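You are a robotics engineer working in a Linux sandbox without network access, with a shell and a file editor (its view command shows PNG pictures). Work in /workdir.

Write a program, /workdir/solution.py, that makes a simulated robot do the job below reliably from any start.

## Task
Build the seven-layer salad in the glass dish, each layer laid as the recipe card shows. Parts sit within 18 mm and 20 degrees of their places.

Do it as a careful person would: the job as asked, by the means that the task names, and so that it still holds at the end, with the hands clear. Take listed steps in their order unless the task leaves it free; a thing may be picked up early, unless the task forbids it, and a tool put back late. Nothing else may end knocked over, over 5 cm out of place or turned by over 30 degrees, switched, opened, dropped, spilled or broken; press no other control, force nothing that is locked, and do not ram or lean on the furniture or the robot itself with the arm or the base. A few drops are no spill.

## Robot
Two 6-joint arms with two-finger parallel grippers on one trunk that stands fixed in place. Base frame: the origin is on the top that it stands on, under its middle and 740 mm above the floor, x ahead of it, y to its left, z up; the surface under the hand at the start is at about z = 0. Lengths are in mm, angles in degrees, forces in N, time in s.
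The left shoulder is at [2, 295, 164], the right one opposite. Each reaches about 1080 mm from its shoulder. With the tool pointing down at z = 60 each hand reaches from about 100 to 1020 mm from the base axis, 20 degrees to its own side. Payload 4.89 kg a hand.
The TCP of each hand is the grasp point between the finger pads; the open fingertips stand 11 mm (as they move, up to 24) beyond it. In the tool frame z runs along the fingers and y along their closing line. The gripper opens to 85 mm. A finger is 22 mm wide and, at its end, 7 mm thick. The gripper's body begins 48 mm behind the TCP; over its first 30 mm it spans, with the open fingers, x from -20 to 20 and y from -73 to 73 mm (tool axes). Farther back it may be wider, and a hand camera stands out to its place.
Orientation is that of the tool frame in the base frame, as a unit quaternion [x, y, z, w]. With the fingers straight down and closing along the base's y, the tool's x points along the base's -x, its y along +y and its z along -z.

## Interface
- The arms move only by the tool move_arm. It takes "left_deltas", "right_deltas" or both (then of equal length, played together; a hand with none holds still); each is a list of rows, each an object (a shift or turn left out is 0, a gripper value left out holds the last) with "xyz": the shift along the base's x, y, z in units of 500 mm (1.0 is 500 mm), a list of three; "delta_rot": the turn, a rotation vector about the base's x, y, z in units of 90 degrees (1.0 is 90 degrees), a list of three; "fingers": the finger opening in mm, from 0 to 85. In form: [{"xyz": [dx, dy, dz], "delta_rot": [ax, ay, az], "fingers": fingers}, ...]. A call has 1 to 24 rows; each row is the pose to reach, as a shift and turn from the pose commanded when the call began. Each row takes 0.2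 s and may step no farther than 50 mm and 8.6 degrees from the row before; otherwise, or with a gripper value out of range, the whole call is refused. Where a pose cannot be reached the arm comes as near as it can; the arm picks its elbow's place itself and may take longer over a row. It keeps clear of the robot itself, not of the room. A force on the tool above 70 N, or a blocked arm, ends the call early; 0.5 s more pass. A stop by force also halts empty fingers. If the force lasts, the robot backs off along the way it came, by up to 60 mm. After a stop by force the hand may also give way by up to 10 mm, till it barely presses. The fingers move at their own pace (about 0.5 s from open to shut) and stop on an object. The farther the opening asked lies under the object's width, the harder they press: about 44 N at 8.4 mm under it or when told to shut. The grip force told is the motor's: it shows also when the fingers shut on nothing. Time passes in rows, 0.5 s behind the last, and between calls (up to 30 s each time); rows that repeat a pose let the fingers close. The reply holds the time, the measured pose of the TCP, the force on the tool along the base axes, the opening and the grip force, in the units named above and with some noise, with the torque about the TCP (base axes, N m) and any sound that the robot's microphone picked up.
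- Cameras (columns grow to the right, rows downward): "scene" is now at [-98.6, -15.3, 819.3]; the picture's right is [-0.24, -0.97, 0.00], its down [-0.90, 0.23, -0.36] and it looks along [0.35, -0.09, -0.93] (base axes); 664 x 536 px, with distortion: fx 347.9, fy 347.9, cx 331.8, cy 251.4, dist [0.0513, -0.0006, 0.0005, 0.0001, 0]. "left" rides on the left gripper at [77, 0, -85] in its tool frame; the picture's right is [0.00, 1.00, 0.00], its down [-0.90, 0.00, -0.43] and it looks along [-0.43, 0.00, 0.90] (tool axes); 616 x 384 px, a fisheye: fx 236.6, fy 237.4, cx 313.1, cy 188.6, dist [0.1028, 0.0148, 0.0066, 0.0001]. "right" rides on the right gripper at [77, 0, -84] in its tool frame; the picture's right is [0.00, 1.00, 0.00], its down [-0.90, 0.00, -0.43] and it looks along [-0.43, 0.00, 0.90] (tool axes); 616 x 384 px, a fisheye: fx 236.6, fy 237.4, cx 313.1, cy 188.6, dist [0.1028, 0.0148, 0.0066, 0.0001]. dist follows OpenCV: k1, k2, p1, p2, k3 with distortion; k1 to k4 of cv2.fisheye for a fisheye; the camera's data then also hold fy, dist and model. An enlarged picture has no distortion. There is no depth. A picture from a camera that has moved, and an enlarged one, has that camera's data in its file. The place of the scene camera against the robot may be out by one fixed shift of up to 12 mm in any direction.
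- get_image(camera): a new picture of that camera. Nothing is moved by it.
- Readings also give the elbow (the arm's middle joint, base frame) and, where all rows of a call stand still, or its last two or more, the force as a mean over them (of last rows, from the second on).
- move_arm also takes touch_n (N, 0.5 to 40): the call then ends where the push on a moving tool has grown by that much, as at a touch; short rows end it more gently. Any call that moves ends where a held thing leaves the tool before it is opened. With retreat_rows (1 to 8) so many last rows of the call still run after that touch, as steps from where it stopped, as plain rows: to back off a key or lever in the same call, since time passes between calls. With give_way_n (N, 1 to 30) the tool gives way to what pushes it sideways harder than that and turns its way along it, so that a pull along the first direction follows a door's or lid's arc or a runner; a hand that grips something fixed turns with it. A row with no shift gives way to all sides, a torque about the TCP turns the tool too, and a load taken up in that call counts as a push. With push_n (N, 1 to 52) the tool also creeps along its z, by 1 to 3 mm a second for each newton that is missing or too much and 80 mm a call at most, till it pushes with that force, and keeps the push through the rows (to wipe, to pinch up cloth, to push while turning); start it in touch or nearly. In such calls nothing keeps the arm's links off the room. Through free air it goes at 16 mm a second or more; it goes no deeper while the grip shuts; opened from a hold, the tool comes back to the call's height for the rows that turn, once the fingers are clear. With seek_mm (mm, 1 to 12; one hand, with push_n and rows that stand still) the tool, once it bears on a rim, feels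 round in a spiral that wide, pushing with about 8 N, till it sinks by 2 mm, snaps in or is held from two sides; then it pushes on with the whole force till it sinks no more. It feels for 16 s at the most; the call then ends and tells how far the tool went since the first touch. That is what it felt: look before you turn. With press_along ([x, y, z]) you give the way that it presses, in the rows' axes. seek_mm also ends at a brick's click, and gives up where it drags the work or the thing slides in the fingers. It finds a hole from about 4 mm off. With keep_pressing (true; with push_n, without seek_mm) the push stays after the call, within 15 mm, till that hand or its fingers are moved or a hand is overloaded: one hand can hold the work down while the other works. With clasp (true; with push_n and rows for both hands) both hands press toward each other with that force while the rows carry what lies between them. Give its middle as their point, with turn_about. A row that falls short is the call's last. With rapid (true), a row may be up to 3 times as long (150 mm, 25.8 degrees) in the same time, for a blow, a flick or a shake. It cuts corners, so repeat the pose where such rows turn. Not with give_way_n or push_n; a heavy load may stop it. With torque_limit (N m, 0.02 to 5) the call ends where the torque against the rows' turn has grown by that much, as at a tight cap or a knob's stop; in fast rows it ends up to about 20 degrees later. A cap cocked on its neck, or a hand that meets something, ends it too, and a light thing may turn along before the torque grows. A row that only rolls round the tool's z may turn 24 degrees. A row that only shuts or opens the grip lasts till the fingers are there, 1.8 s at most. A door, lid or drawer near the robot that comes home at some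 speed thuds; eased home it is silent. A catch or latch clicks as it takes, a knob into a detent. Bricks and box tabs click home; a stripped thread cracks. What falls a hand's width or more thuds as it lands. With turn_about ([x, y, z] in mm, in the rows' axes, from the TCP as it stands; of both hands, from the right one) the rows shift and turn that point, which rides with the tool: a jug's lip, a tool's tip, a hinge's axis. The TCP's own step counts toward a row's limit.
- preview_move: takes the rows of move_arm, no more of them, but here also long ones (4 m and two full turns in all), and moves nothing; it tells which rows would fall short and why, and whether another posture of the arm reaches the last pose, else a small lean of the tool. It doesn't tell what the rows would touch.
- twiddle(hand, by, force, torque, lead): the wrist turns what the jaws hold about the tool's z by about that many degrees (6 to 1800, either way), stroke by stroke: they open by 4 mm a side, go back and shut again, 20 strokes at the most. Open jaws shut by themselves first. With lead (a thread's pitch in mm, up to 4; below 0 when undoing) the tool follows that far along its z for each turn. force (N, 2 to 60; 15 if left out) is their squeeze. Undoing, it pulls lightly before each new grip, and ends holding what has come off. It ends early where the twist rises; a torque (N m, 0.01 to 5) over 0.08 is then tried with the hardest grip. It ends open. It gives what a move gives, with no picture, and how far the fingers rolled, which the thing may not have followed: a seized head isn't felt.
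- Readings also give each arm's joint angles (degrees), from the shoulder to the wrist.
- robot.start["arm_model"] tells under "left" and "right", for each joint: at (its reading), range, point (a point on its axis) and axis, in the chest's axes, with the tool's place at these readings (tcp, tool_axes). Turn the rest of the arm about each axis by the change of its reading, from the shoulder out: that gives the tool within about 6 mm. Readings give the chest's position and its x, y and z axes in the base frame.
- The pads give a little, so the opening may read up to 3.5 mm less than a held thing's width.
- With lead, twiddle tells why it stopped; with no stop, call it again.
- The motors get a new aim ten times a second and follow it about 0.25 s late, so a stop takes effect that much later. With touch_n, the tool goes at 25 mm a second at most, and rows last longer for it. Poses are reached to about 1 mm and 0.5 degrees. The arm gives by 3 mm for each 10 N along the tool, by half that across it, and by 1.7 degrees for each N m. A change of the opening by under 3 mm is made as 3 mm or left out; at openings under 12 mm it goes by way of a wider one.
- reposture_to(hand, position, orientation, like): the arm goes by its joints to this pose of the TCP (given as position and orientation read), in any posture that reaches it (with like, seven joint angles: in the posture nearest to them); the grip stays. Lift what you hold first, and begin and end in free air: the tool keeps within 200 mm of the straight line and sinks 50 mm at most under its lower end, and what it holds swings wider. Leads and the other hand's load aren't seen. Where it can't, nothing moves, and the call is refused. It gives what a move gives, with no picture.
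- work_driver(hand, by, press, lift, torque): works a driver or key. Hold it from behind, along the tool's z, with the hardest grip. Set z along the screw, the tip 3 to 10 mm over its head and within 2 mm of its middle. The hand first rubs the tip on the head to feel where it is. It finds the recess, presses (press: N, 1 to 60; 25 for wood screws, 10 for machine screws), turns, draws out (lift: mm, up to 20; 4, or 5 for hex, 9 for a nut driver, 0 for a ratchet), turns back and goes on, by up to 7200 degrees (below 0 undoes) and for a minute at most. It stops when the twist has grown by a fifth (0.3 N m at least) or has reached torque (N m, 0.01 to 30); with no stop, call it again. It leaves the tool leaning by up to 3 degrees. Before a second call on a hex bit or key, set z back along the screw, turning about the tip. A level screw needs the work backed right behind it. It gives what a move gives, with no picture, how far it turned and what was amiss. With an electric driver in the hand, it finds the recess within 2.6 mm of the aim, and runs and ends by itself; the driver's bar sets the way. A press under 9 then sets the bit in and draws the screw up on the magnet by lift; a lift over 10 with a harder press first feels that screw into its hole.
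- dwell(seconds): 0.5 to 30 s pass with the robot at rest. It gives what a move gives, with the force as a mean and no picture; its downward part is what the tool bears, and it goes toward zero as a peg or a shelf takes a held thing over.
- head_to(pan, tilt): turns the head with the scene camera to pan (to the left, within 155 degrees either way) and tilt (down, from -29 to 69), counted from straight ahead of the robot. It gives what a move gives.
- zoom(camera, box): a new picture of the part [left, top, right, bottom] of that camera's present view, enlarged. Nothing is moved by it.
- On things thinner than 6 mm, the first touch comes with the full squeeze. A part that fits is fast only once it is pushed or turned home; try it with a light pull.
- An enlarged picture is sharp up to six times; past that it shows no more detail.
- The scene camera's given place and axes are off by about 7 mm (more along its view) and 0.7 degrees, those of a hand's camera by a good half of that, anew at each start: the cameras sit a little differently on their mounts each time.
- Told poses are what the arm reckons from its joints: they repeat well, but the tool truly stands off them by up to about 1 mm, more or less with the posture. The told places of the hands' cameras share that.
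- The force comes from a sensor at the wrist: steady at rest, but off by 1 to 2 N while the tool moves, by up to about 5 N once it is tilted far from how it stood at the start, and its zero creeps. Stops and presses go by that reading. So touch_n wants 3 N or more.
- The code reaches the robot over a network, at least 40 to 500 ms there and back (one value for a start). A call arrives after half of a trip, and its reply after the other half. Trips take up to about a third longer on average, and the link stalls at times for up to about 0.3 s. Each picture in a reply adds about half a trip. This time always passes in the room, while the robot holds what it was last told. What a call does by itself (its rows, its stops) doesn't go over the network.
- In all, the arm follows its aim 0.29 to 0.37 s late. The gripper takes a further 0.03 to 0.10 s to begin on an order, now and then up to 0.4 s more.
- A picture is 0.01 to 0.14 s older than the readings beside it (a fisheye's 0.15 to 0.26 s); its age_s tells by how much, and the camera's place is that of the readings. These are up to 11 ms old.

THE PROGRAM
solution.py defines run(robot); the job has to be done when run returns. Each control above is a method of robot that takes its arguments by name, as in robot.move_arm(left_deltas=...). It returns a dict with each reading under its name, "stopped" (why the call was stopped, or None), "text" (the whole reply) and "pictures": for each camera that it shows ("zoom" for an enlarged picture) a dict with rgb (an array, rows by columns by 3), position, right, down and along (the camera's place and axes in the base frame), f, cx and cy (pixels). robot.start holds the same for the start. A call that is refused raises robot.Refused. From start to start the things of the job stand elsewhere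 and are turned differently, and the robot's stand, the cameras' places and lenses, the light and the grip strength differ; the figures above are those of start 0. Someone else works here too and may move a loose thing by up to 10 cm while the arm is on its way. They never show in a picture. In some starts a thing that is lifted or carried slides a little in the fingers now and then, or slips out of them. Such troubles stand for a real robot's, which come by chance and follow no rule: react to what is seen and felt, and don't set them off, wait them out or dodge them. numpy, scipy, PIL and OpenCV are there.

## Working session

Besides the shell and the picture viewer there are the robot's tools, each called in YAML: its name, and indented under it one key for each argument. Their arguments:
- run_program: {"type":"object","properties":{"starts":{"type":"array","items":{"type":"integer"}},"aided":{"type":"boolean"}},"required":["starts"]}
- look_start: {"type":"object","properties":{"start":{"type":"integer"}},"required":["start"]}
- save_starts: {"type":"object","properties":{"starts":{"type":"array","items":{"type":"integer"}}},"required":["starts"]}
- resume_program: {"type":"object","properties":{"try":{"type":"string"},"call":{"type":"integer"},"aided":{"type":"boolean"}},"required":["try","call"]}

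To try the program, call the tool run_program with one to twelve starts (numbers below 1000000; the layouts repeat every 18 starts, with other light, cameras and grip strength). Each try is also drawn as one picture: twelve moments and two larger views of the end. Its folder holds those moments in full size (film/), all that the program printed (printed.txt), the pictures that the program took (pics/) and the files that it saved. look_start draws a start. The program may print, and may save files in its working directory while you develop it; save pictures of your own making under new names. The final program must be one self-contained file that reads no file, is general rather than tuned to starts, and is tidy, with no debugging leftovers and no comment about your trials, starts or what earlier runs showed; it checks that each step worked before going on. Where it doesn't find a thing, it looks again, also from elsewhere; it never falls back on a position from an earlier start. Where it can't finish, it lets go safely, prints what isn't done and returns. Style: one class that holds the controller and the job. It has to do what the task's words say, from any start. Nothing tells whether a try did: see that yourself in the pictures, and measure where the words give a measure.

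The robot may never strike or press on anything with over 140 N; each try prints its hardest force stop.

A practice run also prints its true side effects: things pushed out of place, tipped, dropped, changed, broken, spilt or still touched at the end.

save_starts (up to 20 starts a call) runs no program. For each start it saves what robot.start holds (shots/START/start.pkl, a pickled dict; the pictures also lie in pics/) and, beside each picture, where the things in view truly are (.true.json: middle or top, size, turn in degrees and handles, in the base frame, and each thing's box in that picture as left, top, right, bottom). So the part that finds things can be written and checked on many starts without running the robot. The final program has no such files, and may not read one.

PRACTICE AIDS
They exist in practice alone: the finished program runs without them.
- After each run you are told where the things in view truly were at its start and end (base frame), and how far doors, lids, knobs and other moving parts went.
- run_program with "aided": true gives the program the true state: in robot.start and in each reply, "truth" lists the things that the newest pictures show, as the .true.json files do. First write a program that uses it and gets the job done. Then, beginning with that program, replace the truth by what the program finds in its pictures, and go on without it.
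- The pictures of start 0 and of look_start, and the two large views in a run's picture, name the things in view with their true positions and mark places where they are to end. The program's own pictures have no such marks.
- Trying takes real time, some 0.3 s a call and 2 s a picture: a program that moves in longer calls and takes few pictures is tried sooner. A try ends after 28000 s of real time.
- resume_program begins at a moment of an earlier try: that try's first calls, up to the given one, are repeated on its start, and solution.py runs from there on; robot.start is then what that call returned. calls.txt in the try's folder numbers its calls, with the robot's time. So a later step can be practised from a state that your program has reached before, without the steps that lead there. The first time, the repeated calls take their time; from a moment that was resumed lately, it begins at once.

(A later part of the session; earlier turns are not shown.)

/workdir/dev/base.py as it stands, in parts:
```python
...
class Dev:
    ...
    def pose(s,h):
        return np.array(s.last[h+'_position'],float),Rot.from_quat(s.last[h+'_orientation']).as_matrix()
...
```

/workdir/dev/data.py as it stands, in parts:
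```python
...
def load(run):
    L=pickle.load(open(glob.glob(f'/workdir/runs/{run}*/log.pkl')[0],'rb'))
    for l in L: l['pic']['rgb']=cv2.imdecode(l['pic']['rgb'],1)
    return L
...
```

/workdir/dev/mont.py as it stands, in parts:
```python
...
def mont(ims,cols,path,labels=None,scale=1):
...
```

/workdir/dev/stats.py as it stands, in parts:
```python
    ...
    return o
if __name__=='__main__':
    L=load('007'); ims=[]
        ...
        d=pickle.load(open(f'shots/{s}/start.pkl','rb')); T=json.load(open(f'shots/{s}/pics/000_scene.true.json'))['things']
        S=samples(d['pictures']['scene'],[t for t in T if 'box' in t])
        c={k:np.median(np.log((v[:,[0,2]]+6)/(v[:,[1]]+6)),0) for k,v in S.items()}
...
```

View /workdir/tmp/a.png

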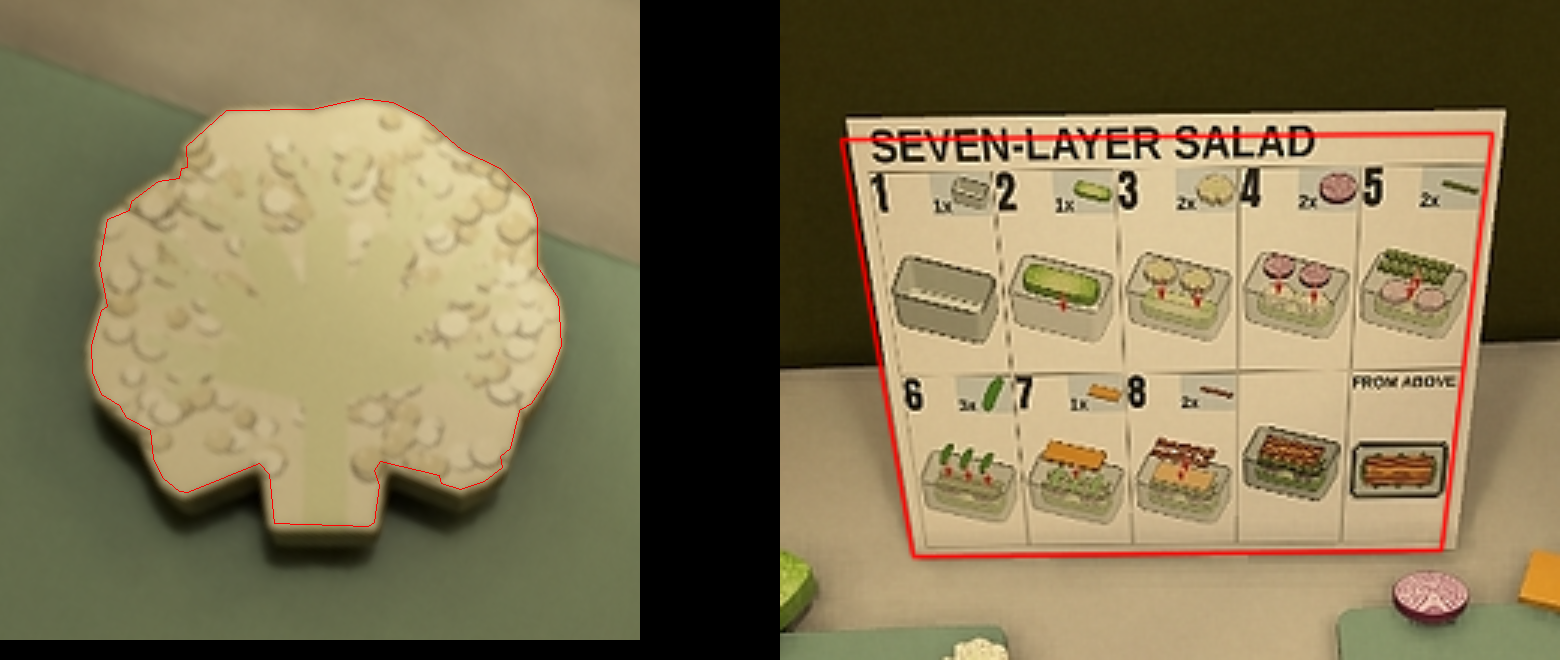

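```bash
cd /workdir; mkdir -p src; cat > src/10_head.py <<'E'
"""Builds the seven-layer salad in the glass dish, as the recipe card shows it.

A pose is (x, y, z, yaw, pitch, roll) in mm and degrees. A piece's x axis is its
long way. A hand's frame has z against the fingers, y along their closing line
and the camera on its -x side, so that a pose with no turn points straight down.
"""
from itertools import product
from types import SimpleNamespace as Record

import cv2
import numpy as np
from scipy.optimize import least_squares
from scipy.spatial.transform import Rotation


# ------------------------------------------------------------------ geometry

def frame(pose):
    """The 4 x 4 matrix of a pose."""
    matrix = np.eye(4)
    matrix[:3, :3] = Rotation.from_euler("ZYX", pose[3:], degrees=True).as_matrix()
    matrix[:3, 3] = pose[:3]
    return matrix


def pose_of(matrix):
    return np.r_[matrix[:3, 3], Rotation.from_matrix(matrix[:3, :3]).as_euler("ZYX", degrees=True)]


def carry(matrix, points):
    return np.asarray(points, float) @ matrix[:3, :3].T + matrix[:3, 3]


def relative(base, pose):
    """The pose as seen from another one."""
    return pose_of(np.linalg.inv(frame(base)) @ frame(pose))


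def compose(base, pose):
    return pose_of(frame(base) @ frame(pose))


def wrap(angle, period=360):
    return (angle + period / 2) % period - period / 2


def tilt_of(pose):
    return np.degrees(np.arccos(np.clip(frame(pose)[2, 2], -1, 1)))


def rounded(length, width, radius):
    """The corner points of a rectangle with rounded corners."""
    turns = np.radians([quarter * 90 + step * 15 for quarter in range(4) for step in range(7)])
    corners = np.repeat([[1, 1], [-1, 1], [-1, -1], [1, -1]], 7, axis=0)
    return corners * [length / 2 - radius, width / 2 - radius] + radius * np.c_[np.cos(turns), np.sin(turns)]


def mirrored(quarter):
    """A whole outline from its first quarter."""
    half = np.vstack([quarter, np.array(quarter)[::-1] * [-1, 1]])
    return np.vstack([half, -half])


def make_kind(name, corners, height, edges, cue, step, hue, yellow, period):
    """Describes a kind of thing.

    corners: its outline from above, anticlockwise. edges: the heights over its middle of the
    edge that a camera sees on its far and on its near side. cue: the mix of redness, blueness
    and brightness that is higher on it than beside it, by `step` at a clear edge. hue, yellow:
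    the ranges of its colour. period: the turn after which it looks the same (0 if round).
    """
    ring = np.vstack([corners, corners[:1]]).astype(float)
    run = np.r_[0, np.cumsum(np.linalg.norm(np.diff(ring, axis=0), axis=1))]
    marks = (np.arange(96) + 0.5) / 96 * run[-1]
    at = [np.c_[tuple(np.interp(marks + shift, run, column) for column in ring.T)] for shift in (-0.8, 0, 0.8)]
    along = (at[2] - at[0]) / np.linalg.norm(at[2] - at[0], axis=1, keepdims=True)
    return Record(name=name, outline=at[1], normals=along[:, ::-1] * [1, -1], height=height, edges=edges,
                  length=np.ptp(ring[:, 0]), width=np.ptp(ring[:, 1]), cue=np.float32(cue), step=step,
                  hue=hue, yellow=yellow, period=period)


# ------------------------------------------------------- things and the recipe

FLORET = [(30, -4), (29.8, 1.5), (27, 6), (27, 12.5), (23, 18), (17.5, 21), (12, 25.3), (5, 27.4), (-2, 26),
          (-12.5, 25.8), (-17.8, 21.3), (-19.5, 18), (-27.5, 12.5), (-29, 6), (-28.2, 1), (-30, -4),
          (-29.3, -9.5), (-23, -15), (-21.3, -20.8), (-17.5, -23), (-7.8, -19.3), (-7, -27), (6.4, -27.2),
          (7.2, -19.3), (17, -22.7), (22.5, -20), (25, -12.5)]
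SLAB = mirrored([(72.2, 0), (70.3, 5), (70.2, 13), (64.5, 21.5), (60, 24.8), (51, 27), (33, 28.6), (0, 28)])
POD = mirrored([(35, 0), (33, 3), (28, 5.6), (18, 7.1), (0, 7.5)])

LETTUCE = make_kind("lettuce", SLAB, 20, (10, -10), (-2, -1, 0), 0.25, (-0.42, -0.06), (0.2, 1.6), 180)
CAULIFLOWER = make_kind("cauliflower", FLORET, 12, (6, 6), (0.5, 0, 1), 0.2, (-0.12, 0.06), (-0.25, 0.8), 360)
ONION = make_kind("onion", rounded(56, 56, 28), 9, (4.5, -4.5), (1, 0.17, 0), 0.2, (0.08, 0.6), (-0.4, 0.4), 0)
CELERY = make_kind("celery", rounded(132, 20.5, 1), 12, (0, -4), (-2, -1, 0), 0.25, (-0.42, -0.15), (0.3, 1.6), 180)
PEA = make_kind("pea pod", POD, 11, (0, 0), (-1, -0.1, 0), 0.15, (-1.2, -0.4), (0.3, 2.2), 180)
CHEDDAR = make_kind("cheddar", rounded(120, 56, 1), 8, (4, -4), (1.5, -1, 0), 0.4, (0.03, 0.35), (0.45, 2.0), 180)
BACON = make_kind("bacon", rounded(124, 20.5, 1), 8, (0, 0), (1, 0.17, 0), 0.25, (0.27, 1.3), (-0.1, 1.2), 180)
DISH = make_kind("dish", rounded(182, 112, 19), 80, (40, 40), (-2, 0, -1), 0.1, (-9, 9), (-9, 9), 180)
BOARD = make_kind("board", rounded(280, 230, 12), 12, (6, 6), (-1, -0.17, 0), 0.08, (-0.3, -0.1), (-0.1, 0.4), 180)
CARD = make_kind("card", rounded(305, 420, 1), 2, (0, 0), (0, 0, 1), 0.25, (-0.12, 0.08), (-0.2, 0.4), 360)
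E
cat > src/20_vision.py <<'E'


# -------------------------------------------------------------------- vision

def tones(rgb):
    """Redness, blueness and brightness as logarithms, so that shade only adds to them."""
    red, green, blue = np.log(rgb.astype(np.float32) + 6).transpose(2, 0, 1)
    return np.dstack([red - green, blue - green, green])


def project(view, points, place=None):
    """The pixels of the points and their depths."""
    place = view.place if place is None else place
    seen = (np.asarray(points, float) - place[:3, 3]) @ place[:3, :3]
    depth = np.maximum(seen[..., 2], 1.0)
    return seen[..., :2] / depth[..., None] * view.focal + view.centre, depth


def sample(image, pixels, outside=None):
    pixels = np.float32(pixels)
    border = cv2.BORDER_REPLICATE if outside is None else cv2.BORDER_CONSTANT
    return cv2.remap(image, pixels[..., 0], pixels[..., 1], cv2.INTER_LINEAR, None, border, outside or 0)


def in_sight(view, pixels):
    return sample(view.clear, pixels[None], 0)[0] > 0.99


def silhouette(kind, pose, view):
    """The points of a thing's edge that the camera sees, in the thing's own frame."""
    eye = carry(np.linalg.inv(frame(pose)), view.place[:3, 3])
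    facing = ((eye[:2] - kind.outline) * kind.normals).sum(axis=1) > 0
    return np.c_[kind.outline, np.where(facing, kind.edges[1], kind.edges[0])]


def find_edges(kind, pose, view, reach):
    """Looks up to `reach` mm to both sides of the expected outline for the real edge."""
    points, matrix = silhouette(kind, pose, view), frame(pose)
    pixels, depth = project(view, carry(matrix, points))
    sideways = np.c_[kind.normals[:, ::-1] * [-1, 1], np.zeros(len(points))]
    along = project(view, carry(matrix, points + sideways))[0] - pixels
    along /= np.linalg.norm(along, axis=1, keepdims=True) + 1e-9
    out = along[:, ::-1] * [-1, 1]
    scale = view.focal / np.median(depth)
    blur = max(1.3, 0.55 * scale)
    offsets = np.arange(-int(2 * reach * scale + 6 * blur), int(2 * reach * scale + 6 * blur) + 1) / 2
    cue = view.tones @ kind.cue
    spread = min(3.0, kind.length / 50) * scale
    lines = pixels[:, None] + offsets[:, None] * out[:, None]
    profile = np.mean([sample(cue, lines + shift * spread * along[:, None]) for shift in np.linspace(-1, 1, 5)], 0)
    taps = np.arange(-int(6 * blur), int(6 * blur) + 1) / 2
    kernel = -taps * np.exp(-0.5 * (taps / blur) ** 2)
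    steps = cv2.filter2D(profile, -1, kernel[None] / kernel.clip(0).sum()) / kind.step
    merit = np.sqrt(steps.clip(0)) * np.exp(-0.5 * (offsets / (reach * scale)) ** 2)
    peaks = (steps >= np.roll(steps, 1, 1)) & (steps >= np.roll(steps, -1, 1)) & (np.abs(offsets) <= reach * scale)
    best = (merit * peaks).argmax(axis=1)
    rows = np.arange(len(points))
    shown = in_sight(view, pixels)
    weight = steps[rows, best].clip(0, 1) * peaks[rows, best] * shown
    return Record(points=points, out=out, found=lines[rows, best], weight=weight, shown=shown,
                  miss=np.abs(offsets[best]) / scale, scale=scale)


def fit(kind, pose, views, slack, reaches=(5, 3, 2), mount_slack=(0,) * 6):
    """Fits a thing's pose to its edges in the views, near `pose` by the `slack` of each value.

    With a mount_slack it also finds how the camera sits off its told place, and corrects the views.
    """
    slack = np.r_[slack, mount_slack].astype(float)
    free, start = slack > 0, np.r_[pose, np.zeros(6)]
    state, told = start.copy(), [view.place for view in views]

    def misfit(values, edges):
        state[free] = values
        matrix, mount = frame(state[:6]), frame(state[6:])
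        misses = [(values - start[free]) / slack[free]]
        for view, place, edge in zip(views, told, edges):
            pixels = project(view, carry(matrix, edge.points), place @ mount)[0]
            miss = ((pixels - edge.found) * edge.out).sum(axis=1) / edge.scale
            misses.append(edge.weight * miss / (1 + (miss / (0.2 * reach + 0.4)) ** 2) ** 0.35)
        return np.concatenate(misses)

    for reach in reaches:
        edges = [find_edges(kind, state[:6], view, reach) for view in views]
        state[free] = least_squares(misfit, state[free], args=(edges,), max_nfev=15).x
        for view, place in zip(views, told):
            view.place = place @ frame(state[6:])
    return state[:6].copy()


def support(kind, pose, view):
    """How much of the outline shows as an edge: from 0 to 1, and 0 where the colour is wrong."""
    edge = find_edges(kind, pose, view, 3)
    inner = np.vstack([np.c_[kind.outline * share, np.full(len(kind.outline), kind.edges[0])]
                       for share in (0.25, 0.5, 0.75)])
    pixels = project(view, carry(frame(pose), inner))[0]
    pixels = pixels[in_sight(view, pixels)]
    if edge.shown.mean() < 0.3 or len(pixels) < 20:
        return 0.0
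    red, blue, _ = sample(view.tones, pixels[None])[0].T
    hue, yellow = np.median(red + 0.17 * blue), -np.median(blue)
    if not (kind.hue[0] < hue < kind.hue[1] and kind.yellow[0] < yellow < kind.yellow[1]):
        return 0.0
    tolerance = max(1.5, 1.6 / edge.scale)
    return float((edge.weight * np.exp(-(edge.miss / tolerance) ** 4)).sum() / max(edge.shown.sum(), 0.6 * len(edge.shown)))


def search(kind, view, pose, radius, cell, swing=180, count=3):
    """Slides and turns the outline round `pose` on a grid; gives the likeliest poses, best first."""
    size = np.hypot(kind.length, kind.width) / 2
    half = min(swing, kind.period / 2)
    turns = np.linspace(-half, half, 2 * int(np.ceil(half / np.degrees(2 * cell / size))) + 1)
    inner, margin = int(radius / cell), int(size / cell) + 2
    axis = np.arange(-inner - margin, inner + margin + 1) * cell
    grid = np.dstack(np.meshgrid(axis + pose[0], axis + pose[1], indexing="ij"))
    scale = view.focal / project(view, pose[:3])[1]
    cue = cv2.GaussianBlur(view.tones @ kind.cue, (0, 0), max(0.7, 0.45 * cell * scale))
    slopes, responses = {}, {}

    def response(level, heading):
        if level not in slopes:
            pixels = project(view, np.dstack([grid, np.full(grid.shape[:2], level)]))[0]
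            slopes[level] = np.array(np.gradient(sample(cue, pixels))) * sample(view.clear, pixels, 0) * 2 / kind.step
        if (level, heading) not in responses:
            (slope_x, slope_y), angle = slopes[level], heading * np.pi / 12
            cos, sin = np.float32([np.cos(angle), np.sin(angle)])
            falling = -(slope_x * cos + slope_y * sin) - np.abs(slope_y * cos - slope_x * sin)
            falling = np.sqrt(falling.clip(0, 1.5))
            responses[level, heading] = 0.3 * falling + 0.7 * cv2.dilate(falling, np.ones((3, 3)))
        return responses[level, heading]

    span = 2 * inner + 1
    scores = np.zeros((len(turns), span, span), np.float32)
    for score, turn in zip(scores, turns):
        turned = pose + [0, 0, 0, turn, 0, 0]
        points = carry(frame(turned), silhouette(kind, turned, view))
        normals = kind.normals @ frame(turned)[:2, :2].T
        headings = np.rint(np.arctan2(normals[:, 1], normals[:, 0]) * 12 / np.pi).astype(int) % 24
        cells = np.rint((points[:, :2] - pose[:2]) / cell).astype(int) + margin
        for (row, column), level, heading in zip(cells, np.rint(points[:, 2] / 3) * 3, headings):
            score += response(level, heading)[row:row + span, column:column + span]
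    best, poses = scores.max(axis=0), []
    for _ in range(count):
        row, column = np.unravel_index(best.argmax(), best.shape)
        if best[row, column] < 0.25 * len(kind.outline):
            break
        poses.append(pose + [(row - inner) * cell, (column - inner) * cell, 0, turns[scores[:, row, column].argmax()], 0, 0])
        cv2.circle(best, (int(column), int(row)), max(2, int(min(kind.width, 40) * 0.6 / cell)), 0, -1)
    return poses
E
cat > dev/vt.py <<'E'
import sys,time; sys.path.insert(0,'/workdir/dev'); from mont import *; from data import *
exec(open('/workdir/src/10_head.py').read()+open('/workdir/src/20_vision.py').read())
np.set_printoptions(precision=1,suppress=True,linewidth=200)
KIND={'iceberg slab':LETTUCE,'cauliflower slice':CAULIFLOWER,'onion slice':ONION,'celery stick':CELERY,'pea pod':PEA,'cheddar slice':CHEDDAR,'bacon rasher':BACON,'glass dish':DISH,'prep board':BOARD,'recipe card':CARD}
def tpose(t):
    y=t['yaw']+(90 if t['name'] in('pea pod','recipe card') else 0)
    return np.r_[t['centre'],y,0,0].astype(float)
def mkview(l,white,mount=np.eye(4)):
    p=l['pic']; T=np.eye(4); R=np.c_[p['right'],p['down'],p['along']]; T[:3,:3]=Rotation.from_matrix(R).as_matrix(); T[:3,3]=p['position']
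    return Record(tones=tones(p['rgb'])-np.float32([*white,0]),place=T@mount,focal=p['f'],centre=np.array([p['cx'],p['cy']]),clear=np.ones(p['rgb'].shape[:2],np.float32),rgb=p['rgb'])
def draw(im,kind,pose,view,col=(255,0,255),edges=True):
    e=find_edges(kind,pose,view,3)
    for q,w in zip(project(view,carry(frame(pose),e.points))[0],e.weight): cv2.circle(im,tuple((q*8).astype(int).tolist()),12,col if w>.5 else (0,120,255),-1,cv2.LINE_AA,3)
    return im
E
cat > dev/t1.py <<'E'
from vt import *
L=load('007'); WH=dict(scene=(.116,-.243),left=(.109,-.28),right=(.122,-.28))
M={}
for cam in ('left','right'):
    V=[mkview(l,WH[cam]) for l in L if l['tag']=='calib' and l['cam']==cam]; t0=time.time(); told=V[0].place
    ps=[search(DISH,v,np.array([300,0,40,-80,0,0.]),30,1.5,20,1)[0] for v in V]; print(np.array(ps),time.time()-t0)
    p=fit(DISH,np.median(ps,0),V,(20,20,0,10,0,0),(8,5,3,2,1.5),(4,4,4,.5,.5,.5)); M[cam]=np.linalg.inv(told)@V[0].place
    np.set_printoptions(precision=2); print(cam,p,pose_of(M[cam]),[round(support(DISH,p,v),2) for v in V],time.time()-t0)
    for v in V: print('   ',fit(DISH,p,[v],(20,20,20,10,5,5)))
np.set_printoptions(precision=1)
ims=[]
for i,l in enumerate(L):
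    if l['tag'].startswith('look') and L[i+1]['tag']==l['tag']:
        name=l['tag'][5:]; k=KIND[name]; V=[mkview(x,WH[l['cam']],M[l['cam']]) for x in L[i:i+2]]
        hp=np.array(l['last'][l['cam']+'_position'])+[-50,55,0]
        t=min([t for t in L[i+1]['truth'] if t['name']==name],key=lambda t:np.linalg.norm(np.array(t['centre'][:2])-hp[:2])); tp=tpose(t); t0=time.time()
        p0=tp+[8,-9,0,7,0,0]; p0[2]=12+k.height/2-2
        c=search(k,V[0],p0,35,1.0,180 if k is CAULIFLOWER else 25,1)[0]
        p=fit(k,c,V,(20,20,10,20 if k.period else 0,20,20),(8,5,3,2,1.5))
        print(f'{name:18s}',(p-tp)[:3],f'{wrap(p[3]-tp[3],k.period or 1e-6):.1f}',p[4:],'tilt',t['tilt'],[round(support(k,p,v),2) for v in V],f'{time.time()-t0:.1f}s')
        ims.append(draw(V[1].rgb.copy(),k,p,V[1])[100:520,100:520])
mont(ims,5,'/workdir/tmp/a.png',scale=.9)
E
cd dev; python3 t1.py
```

```text
[[289.5   3.   40.  -89.2   0.    0. ]
 [288.    1.5  40.  -89.2   0.    0. ]
 [286.5   6.   40.  -90.8   0.    0. ]
 [291.    9.   40.  -90.8   0.    0. ]] 0.06407618522644043
left [289.27   5.06  40.   -89.96   0.     0.  ] [ 1.27  2.83 -2.6   0.04  0.16  0.24] [0.88, 0.77, 0.86, 0.89] 0.20134592056274414
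    [288.89   4.92  39.97 -89.96  -0.5   -0.31]
    [287.14   3.88  41.69 -89.86  -0.05  -5.39]
    [288.8    4.89  40.11 -89.97   0.19   0.06]
    [290.78   5.79  41.58 -90.64   0.84  -1.44]
[[291.     4.5   40.   -90.77   0.     0.  ]
 [291.    10.5   40.   -90.77   0.     0.  ]
 [289.5    7.5   40.   -90.77   0.     0.  ]
 [286.5    4.5   40.   -89.23   0.     0.  ]] 0.06361794471740723
right [289.04   4.48  40.   -90.41   0.     0.  ] [-0.42 -2.53 -1.48  0.02 -0.2   0.06] [0.91, 0.85, 0.98, 0.96] 0.14324069023132324
    [290.77   5.16  37.21 -90.5    0.16   2.93]
    [288.69   4.68  39.86 -90.46   0.    -0.87]
    [289.37   4.45  40.26 -90.37  -0.14   0.35]
    [290.4    3.54  41.73 -90.04  -0.91  -2.03]
iceberg slab       [-0.2  0.3  0.3] 0.2 [7.8 3.7] tilt 10 [0.9, 0.75] 0.1s
cauliflower slice  [ 0.6 -0.4  0.9] 0.5 [ 1.3 -0.7] tilt 0 [0.99, 0.99] 0.1s
cauliflower slice  [0.5 0.7 1.4] -0.1 [1.5 0. ] tilt 0 [0.99, 0.99] 0.1s
onion slice        [0.  0.1 2.9] -0.0 [  7.5 -24.7] tilt 21 [0.94, 0.94] 0.1s
onion slice        [0.1 0.1 2.6] -0.0 [ 1.  10.1] tilt 0 [0.99, 0.99] 0.1s
celery stick       [-0.8  0.8  6.6] -0.1 [-1.1 13.3] tilt 0 [0.94, 0.95] 0.1s
pea pod            [ 0.1  2.3 -2.3] -2.6 [ 9.5 -8.3] tilt 0 [0.8, 0.81] 0.1s
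cheddar slice      [-0.  -0.3  0.5] -0.5 [ 0.5 -0.7] tilt 0 [1.0, 1.0] 0.1s
bacon rasher       [-0.9  0.   2.6] -0.3 [-1.1  1.2] tilt 0 [0.82, 0.86] 0.1s
bacon rasher       [0.1 0.7 2.3] -0.0 [-0.5  8.2] tilt 0 [0.84, 0.84] 0.1s
```

View /workdir/tmp/a.png

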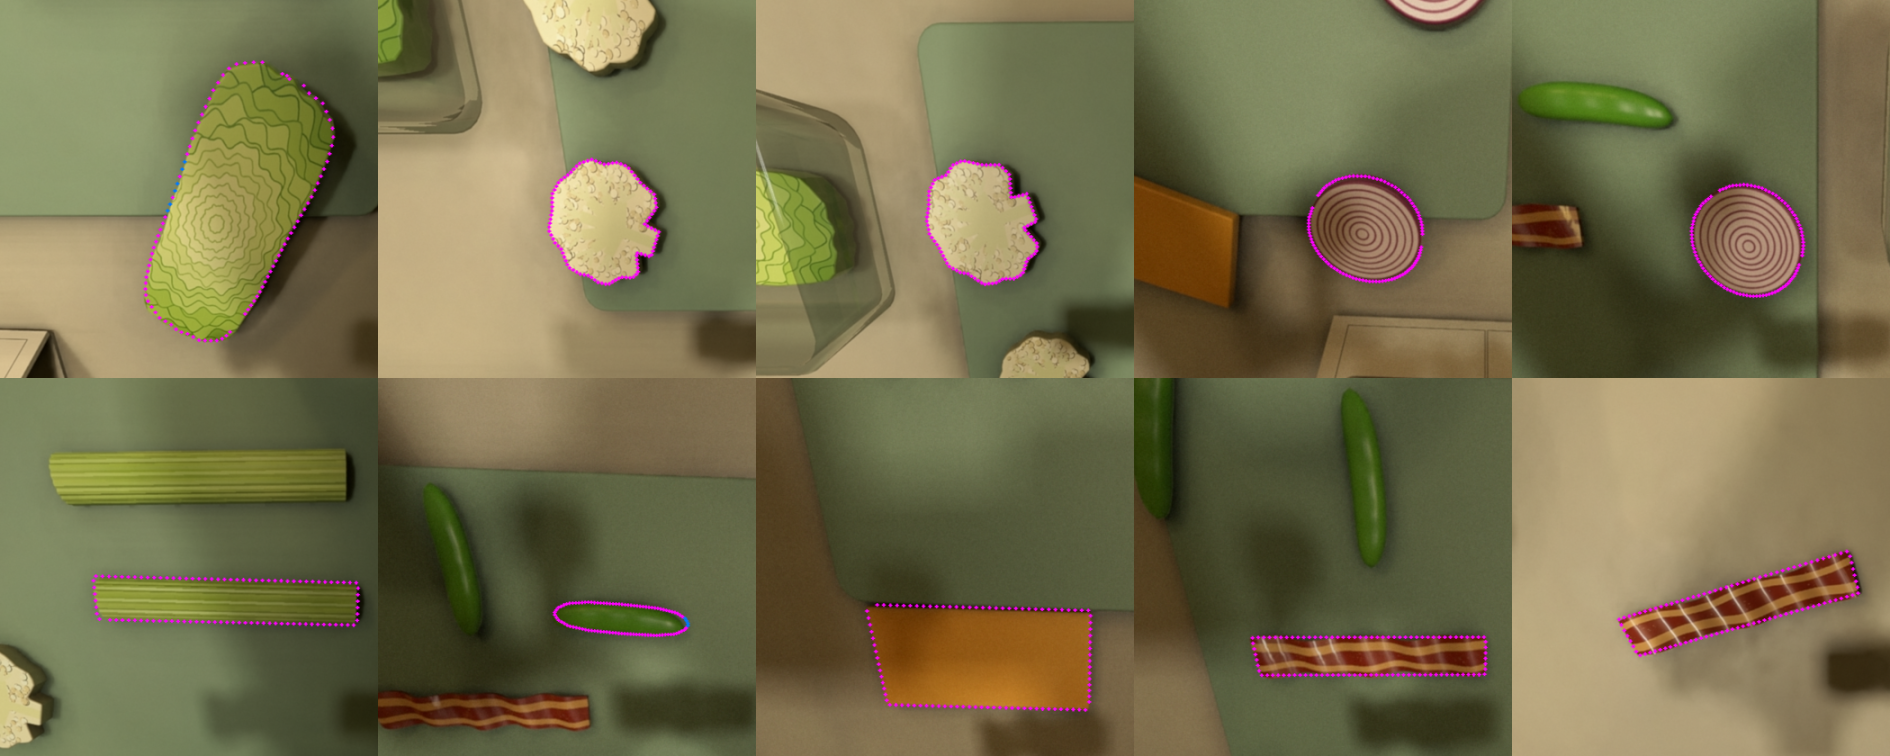

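```bash
cd /workdir; cat > dev/t2.py <<'E'
from vt import *
import os,json
def white(v):
    g=np.dstack(np.meshgrid(np.arange(80,480,8.),np.arange(-450,450,8.),[0.]))
    X=np.stack(np.meshgrid(np.arange(80,480,8.),np.arange(-450,450,8.),[0.]),-1).reshape(-1,3)
    px=project(v,X)[0]; t=sample(v.tones,px[None])[0][in_sight(v,px)]
    t=t[t[:,2]>np.percentile(t[:,2],60)]
    return np.median(t[:,:2],0)
def survey(V):
    out={}
    for k,n in ((DISH,1),(BOARD,2),(CARD,1),(LETTUCE,1),(CAULIFLOWER,2),(ONION,2),(CELERY,2),(PEA,3),(CHEDDAR,1),(BACON,2)):
        c=[]
        for v,(x,y,r) in V:
            p0=np.array([x,y,k.height/2+(0 if k in(DISH,BOARD) else 9),0,0,0.]); cell=2.5; sw=180
            if k is CARD: p0=np.array([560,0,133,0,-60,0.]); cell=5; r=200; sw=20
            if k is BOARD: cell=4
            for p in search(k,v,p0,r,cell,sw,n+3):
                p=fit(k,p,[v],(20,20,0,20 if k.period else 0,3 if k is CARD else 0,0),(5,3) if k not in (CARD,BOARD) else (12,6,3))
                c.append((support(k,p,v),p))
        c.sort(key=lambda a:-a[0]); keep=[]
        for s,p in c:
            if all(np.linalg.norm((p-q)[:2])>k.width*.8 for _,q in keep): keep.append((s,p))
        out[k.name]=keep
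    return out
def report(tag,out,T):
    s=f'{tag:5}'
    for name,k in KIND.items():
        tp=[tpose(t) for t in T if t['name']==name]; good=[];bad=[0]
        for sc,p in out[k.name]:
            d=min([np.linalg.norm((p-q)[:2]) for q in tp]+[999])
            (good if d<(60 if k is CARD else 28) else bad).append(sc)
        s+=f" {k.name[:4]} "+'/'.join(f'{g*100:.0f}' for g in good)+f'({len(tp)})'+(f'!{max(bad)*100:.0f}' if max(bad)>.3 else '')
    print(s)
if __name__=='__main__':
    L=load('007'); V=[mkview(l,(0,0)) for l in L[:5]]; w=white(V[4]); print(w.tolist())
    V=[mkview(l,w) for l in L[:5]]; t0=time.time()
    o=survey([(V[4],(230,0,520))]); report('all',o,L[4]['truth']); print(time.time()-t0,o['card'][0])
    report('tiles',survey([(V[0],(300,300,230)),(V[1],(300,0,230)),(V[2],(300,-300,230)),(V[3],(100,250,230))]),L[4]['truth'])
    for s in sorted(map(int,os.listdir('/workdir/shots')))[16::2]:
        d=pickle.load(open(f'/workdir/shots/{s}/start.pkl','rb')); p=dict(d['pictures']['scene']); T=json.load(open(f'/workdir/shots/{s}/pics/000_scene.true.json'))['things']
        K=np.array([[p['f'],0,p['cx']],[0,p['fy'],p['cy']],[0,0,1]]); p['rgb']=cv2.undistort(p['rgb'],K,p['dist'])
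        v=mkview(dict(pic=p),(0,0)); v=mkview(dict(pic=p),white(v))
        o=survey([(v,(230,0,520))]); report(s,o,T)
E
cd dev; python3 t2.py
```

```text
[0.11518751829862595, -0.2563208043575287]
all   lett 87(1) caul 100/100(2) onio 92/45(2)!40 cele 92/89(2)!45 pea  92/84/83(3) ched 54(1) baco 89/80(2) dish 57(1)!72 boar (0)!55 card (0)!80
2.6896908283233643 (0.8045319595471533, array([575. , -21.8, 133. ,  -1.9, -59.4,   0. ]))
tiles lett 73(1) caul 97/97(2)!41 onio 92/44(2) cele 92/92/79(2) pea  79/78/76(3)!69 ched 38(1) baco 86/67/64/64/59(2) dish 54(1)!68 boar (0)!72 card (0)!58
   16 lett (1)!98 caul (2)!100 onio (2)!100 cele 94/42(2)!90 pea  95(3) ched 64(1) baco 59(2)!72 dish (1)!74 boar (1)!60 card 56(1)
  118 lett 91(1)!56 caul 100/100(2) onio 100/95(2) cele 85/71(2)!49 pea  85/75/73(3) ched 77(1) baco 87/85(2) dish 71(1)!70 boar 83(1)!63 card 60(1)
  320 lett 46(1)!46 caul 99/97(2) onio 78/78(2) cele 92/79/76(2) pea  97/67(3) ched 94(1) baco 65/0/0(2) dish 69(1)!49 boar 50(1)!91 card 61(1)
  522 lett 94(1)!48 caul 100/99(2)!55 onio 95/87(2) cele 90/79(2)!43 pea  68/60(3) ched 99(1) baco 98/80(2) dish 83(1)!55 boar 34(1)!41 card 44(1)
  724 lett 54(1)!45 caul 100/100(2) onio 91/87(2) cele 97/84(2)!61 pea  97(3) ched 68(1) baco 79/59(2) dish 83(1)!72 boar 68(1) card 64(1)
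  926 lett 100(1)!47 caul 100/99(2) onio 83/74(2)!32 cele 97/90/77(2) pea  98/97/78(3) ched 64(1) baco 95/0(2) dish 82(1)!68 boar 78(1)!74 card 76(1)
 1128 lett 84(1)!47 caul 100/100(2)!48 onio 93/76(2) cele 80/66(2) pea  86/69/60(3) ched 65(1) baco 96/72(2) dish 81(1)!34 boar 39(1)!62 card 50(1)
 1330 lett 100(1) caul 100/100(2) onio 100/93(2) cele 98/89/83(2) pea  95(3) ched 67(1) baco 73(2)!58 dish 58(1)!75 boar (1)!64 card 78(1)
 1532 lett 76(1)!34 caul 100/98(2) onio 95/83(2) cele 99/93/84(2) pea  96/93/93(3) ched 39(1) baco 80/0(2) dish 76(1)!71 boar 58(1)!85 card 80(1)
 1734 lett 98(1)!47 caul 100/100(2) onio 90/84(2) cele 99/95(2) pea  98(3) ched (1)!82 baco 90/80(2) dish 52(1)!69 boar 71(1) card 66(1)
 1936 lett 94(1)!50 caul 100/99(2) onio 100/92(2)!37 cele 99/94(2)!67 pea  96/96/95(3) ched 79(1) baco 97/88(2)!75 dish 66(1)!64 boar 81(1)!85 card 71(1)
```

```bash
cd /workdir; ls -la . src dev runs; cat src/10_head.py
```

```text
.:
total 44
drwxr-xr-x  9 agent agent 4096 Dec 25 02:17 .
drwxr-xr-x 22 root  root  4096 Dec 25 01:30 ..
drwxr-xr-x  2 agent agent 4096 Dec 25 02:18 dev
drwxr-xr-x  2 agent agent 4096 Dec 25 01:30 pics
drwxr-xr-x  8 agent agent 4096 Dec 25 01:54 runs
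drwxr-xr-x 40 agent agent 4096 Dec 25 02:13 shots
-rw-r--r--  1 agent agent 7200 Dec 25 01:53 solution.py
drwxr-xr-x  2 agent agent 4096 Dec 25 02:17 src
drwxr-xr-x  3 agent agent 4096 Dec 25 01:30 start0
drwxr-xr-x  2 agent agent 4096 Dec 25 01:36 tmp

dev:
total 36
drwxr-xr-x 2 agent agent 4096 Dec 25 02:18 .
drwxr-xr-x 9 agent agent 4096 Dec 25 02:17 ..
-rw-r--r-- 1 agent agent 1810 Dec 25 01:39 base.py
-rw-r--r-- 1 agent agent 1025 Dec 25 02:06 data.py
-rw-r--r-- 1 agent agent  591 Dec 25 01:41 mont.py
-rw-r--r-- 1 agent agent 2722 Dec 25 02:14 stats.py
-rw-r--r-- 1 agent agent 1581 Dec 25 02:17 t1.py
-rw-r--r-- 1 agent agent 2518 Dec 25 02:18 t2.py
-rw-r--r-- 1 agent agent 1227 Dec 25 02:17 vt.py

runs:
total 32
drwxr-xr-x 8 agent agent 4096 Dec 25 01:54 .
drwxr-xr-x 9 agent agent 4096 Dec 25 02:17 ..
drwxr-xr-x 4 agent agent 4096 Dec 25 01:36 002_start3
drwxr-xr-x 4 agent agent 4096 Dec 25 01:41 003_start3
drwxr-xr-x 4 agent agent 4096 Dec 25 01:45 004_start17
drwxr-xr-x 4 agent agent 4096 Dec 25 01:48 005_start17
drwxr-xr-x 4 agent agent 4096 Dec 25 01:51 006_start17
drwxr-xr-x 4 agent agent 4096 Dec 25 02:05 007_start3

src:
total 24
drwxr-xr-x 2 agent agent 4096 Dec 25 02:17 .
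drwxr-xr-x 9 agent agent 4096 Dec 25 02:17 ..
-rw-r--r-- 1 agent agent 4850 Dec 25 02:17 10_head.py
-rw-r--r-- 1 agent agent 7814 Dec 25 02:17 20_vision.py
"""Builds the seven-layer salad in the glass dish, as the recipe card shows it.

A pose is (x, y, z, yaw, pitch, roll) in mm and degrees. A piece's x axis is its
long way. A hand's frame has z against the fingers, y along their closing line
and the camera on its -x side, so that a pose with no turn points straight down.
"""
from itertools import product
from types import SimpleNamespace as Record

import cv2
import numpy as np
from scipy.optimize import least_squares
from scipy.spatial.transform import Rotation


# ------------------------------------------------------------------ geometry

def frame(pose):
    """The 4 x 4 matrix of a pose."""
    matrix = np.eye(4)
    matrix[:3, :3] = Rotation.from_euler("ZYX", pose[3:], degrees=True).as_matrix()
    matrix[:3, 3] = pose[:3]
    return matrix


def pose_of(matrix):
    return np.r_[matrix[:3, 3], Rotation.from_matrix(matrix[:3, :3]).as_euler("ZYX", degrees=True)]


def carry(matrix, points):
    return np.asarray(points, float) @ matrix[:3, :3].T + matrix[:3, 3]


def relative(base, pose):
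    """The pose as seen from another one."""
    return pose_of(np.linalg.inv(frame(base)) @ frame(pose))


def compose(base, pose):
    return pose_of(frame(base) @ frame(pose))


def wrap(angle, period=360):
    return (angle + period / 2) % period - period / 2


def tilt_of(pose):
    return np.degrees(np.arccos(np.clip(frame(pose)[2, 2], -1, 1)))


def rounded(length, width, radius):
    """The corner points of a rectangle with rounded corners."""
    turns = np.radians([quarter * 90 + step * 15 for quarter in range(4) for step in range(7)])
    corners = np.repeat([[1, 1], [-1, 1], [-1, -1], [1, -1]], 7, axis=0)
    return corners * [length / 2 - radius, width / 2 - radius] + radius * np.c_[np.cos(turns), np.sin(turns)]


def mirrored(quarter):
    """A whole outline from its first quarter."""
    half = np.vstack([quarter, np.array(quarter)[::-1] * [-1, 1]])
    return np.vstack([half, -half])


def make_kind(name, corners, height, edges, cue, step, hue, yellow, period):
    """Describes a kind of thing.

    corners: its outline from above, anticlockwise. edges: the heights over its middle of the
    edge that a camera sees on its far and on its near side. cue: the mix of redness, blueness
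    and brightness that is higher on it than beside it, by `step` at a clear edge. hue, yellow:
    the ranges of its colour. period: the turn after which it looks the same (0 if round).
    """
    ring = np.vstack([corners, corners[:1]]).astype(float)
    run = np.r_[0, np.cumsum(np.linalg.norm(np.diff(ring, axis=0), axis=1))]
    marks = (np.arange(96) + 0.5) / 96 * run[-1]
    at = [np.c_[tuple(np.interp(marks + shift, run, column) for column in ring.T)] for shift in (-0.8, 0, 0.8)]
    along = (at[2] - at[0]) / np.linalg.norm(at[2] - at[0], axis=1, keepdims=True)
    return Record(name=name, outline=at[1], normals=along[:, ::-1] * [1, -1], height=height, edges=edges,
                  length=np.ptp(ring[:, 0]), width=np.ptp(ring[:, 1]), cue=np.float32(cue), step=step,
                  hue=hue, yellow=yellow, period=period)


# ------------------------------------------------------- things and the recipe

FLORET = [(30, -4), (29.8, 1.5), (27, 6), (27, 12.5), (23, 18), (17.5, 21), (12, 25.3), (5, 27.4), (-2, 26),
          (-12.5, 25.8), (-17.8, 21.3), (-19.5, 18), (-27.5, 12.5), (-29, 6), (-28.2, 1), (-30, -4),
          (-29.3, -9.5), (-23, -15), (-21.3, -20.8), (-17.5, -23), (-7.8, -19.3), (-7, -27), (6.4, -27.2),
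          (7.2, -19.3), (17, -22.7), (22.5, -20), (25, -12.5)]
SLAB = mirrored([(72.2, 0), (70.3, 5), (70.2, 13), (64.5, 21.5), (60, 24.8), (51, 27), (33, 28.6), (0, 28)])
POD = mirrored([(35, 0), (33, 3), (28, 5.6), (18, 7.1), (0, 7.5)])

LETTUCE = make_kind("lettuce", SLAB, 20, (10, -10), (-2, -1, 0), 0.25, (-0.42, -0.06), (0.2, 1.6), 180)
CAULIFLOWER = make_kind("cauliflower", FLORET, 12, (6, 6), (0.5, 0, 1), 0.2, (-0.12, 0.06), (-0.25, 0.8), 360)
ONION = make_kind("onion", rounded(56, 56, 28), 9, (4.5, -4.5), (1, 0.17, 0), 0.2, (0.08, 0.6), (-0.4, 0.4), 0)
CELERY = make_kind("celery", rounded(132, 20.5, 1), 12, (0, -4), (-2, -1, 0), 0.25, (-0.42, -0.15), (0.3, 1.6), 180)
PEA = make_kind("pea pod", POD, 11, (0, 0), (-1, -0.1, 0), 0.15, (-1.2, -0.4), (0.3, 2.2), 180)
CHEDDAR = make_kind("cheddar", rounded(120, 56, 1), 8, (4, -4), (1.5, -1, 0), 0.4, (0.03, 0.35), (0.45, 2.0), 180)
BACON = make_kind("bacon", rounded(124, 20.5, 1), 8, (0, 0), (1, 0.17, 0), 0.25, (0.27, 1.3), (-0.1, 1.2), 180)
DISH = make_kind("dish", rounded(182, 112, 19), 80, (40, 40), (-2, 0, -1), 0.1, (-9, 9), (-9, 9), 180)
BOARD = make_kind("board", rounded(280, 230, 12), 12, (6, 6), (-1, -0.17, 0), 0.08, (-0.3, -0.1), (-0.1, 0.4), 180)
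CARD = make_kind("card", rounded(305, 420, 1), 2, (0, 0), (0, 0, 1), 0.25, (-0.12, 0.08), (-0.2, 0.4), 360)
```

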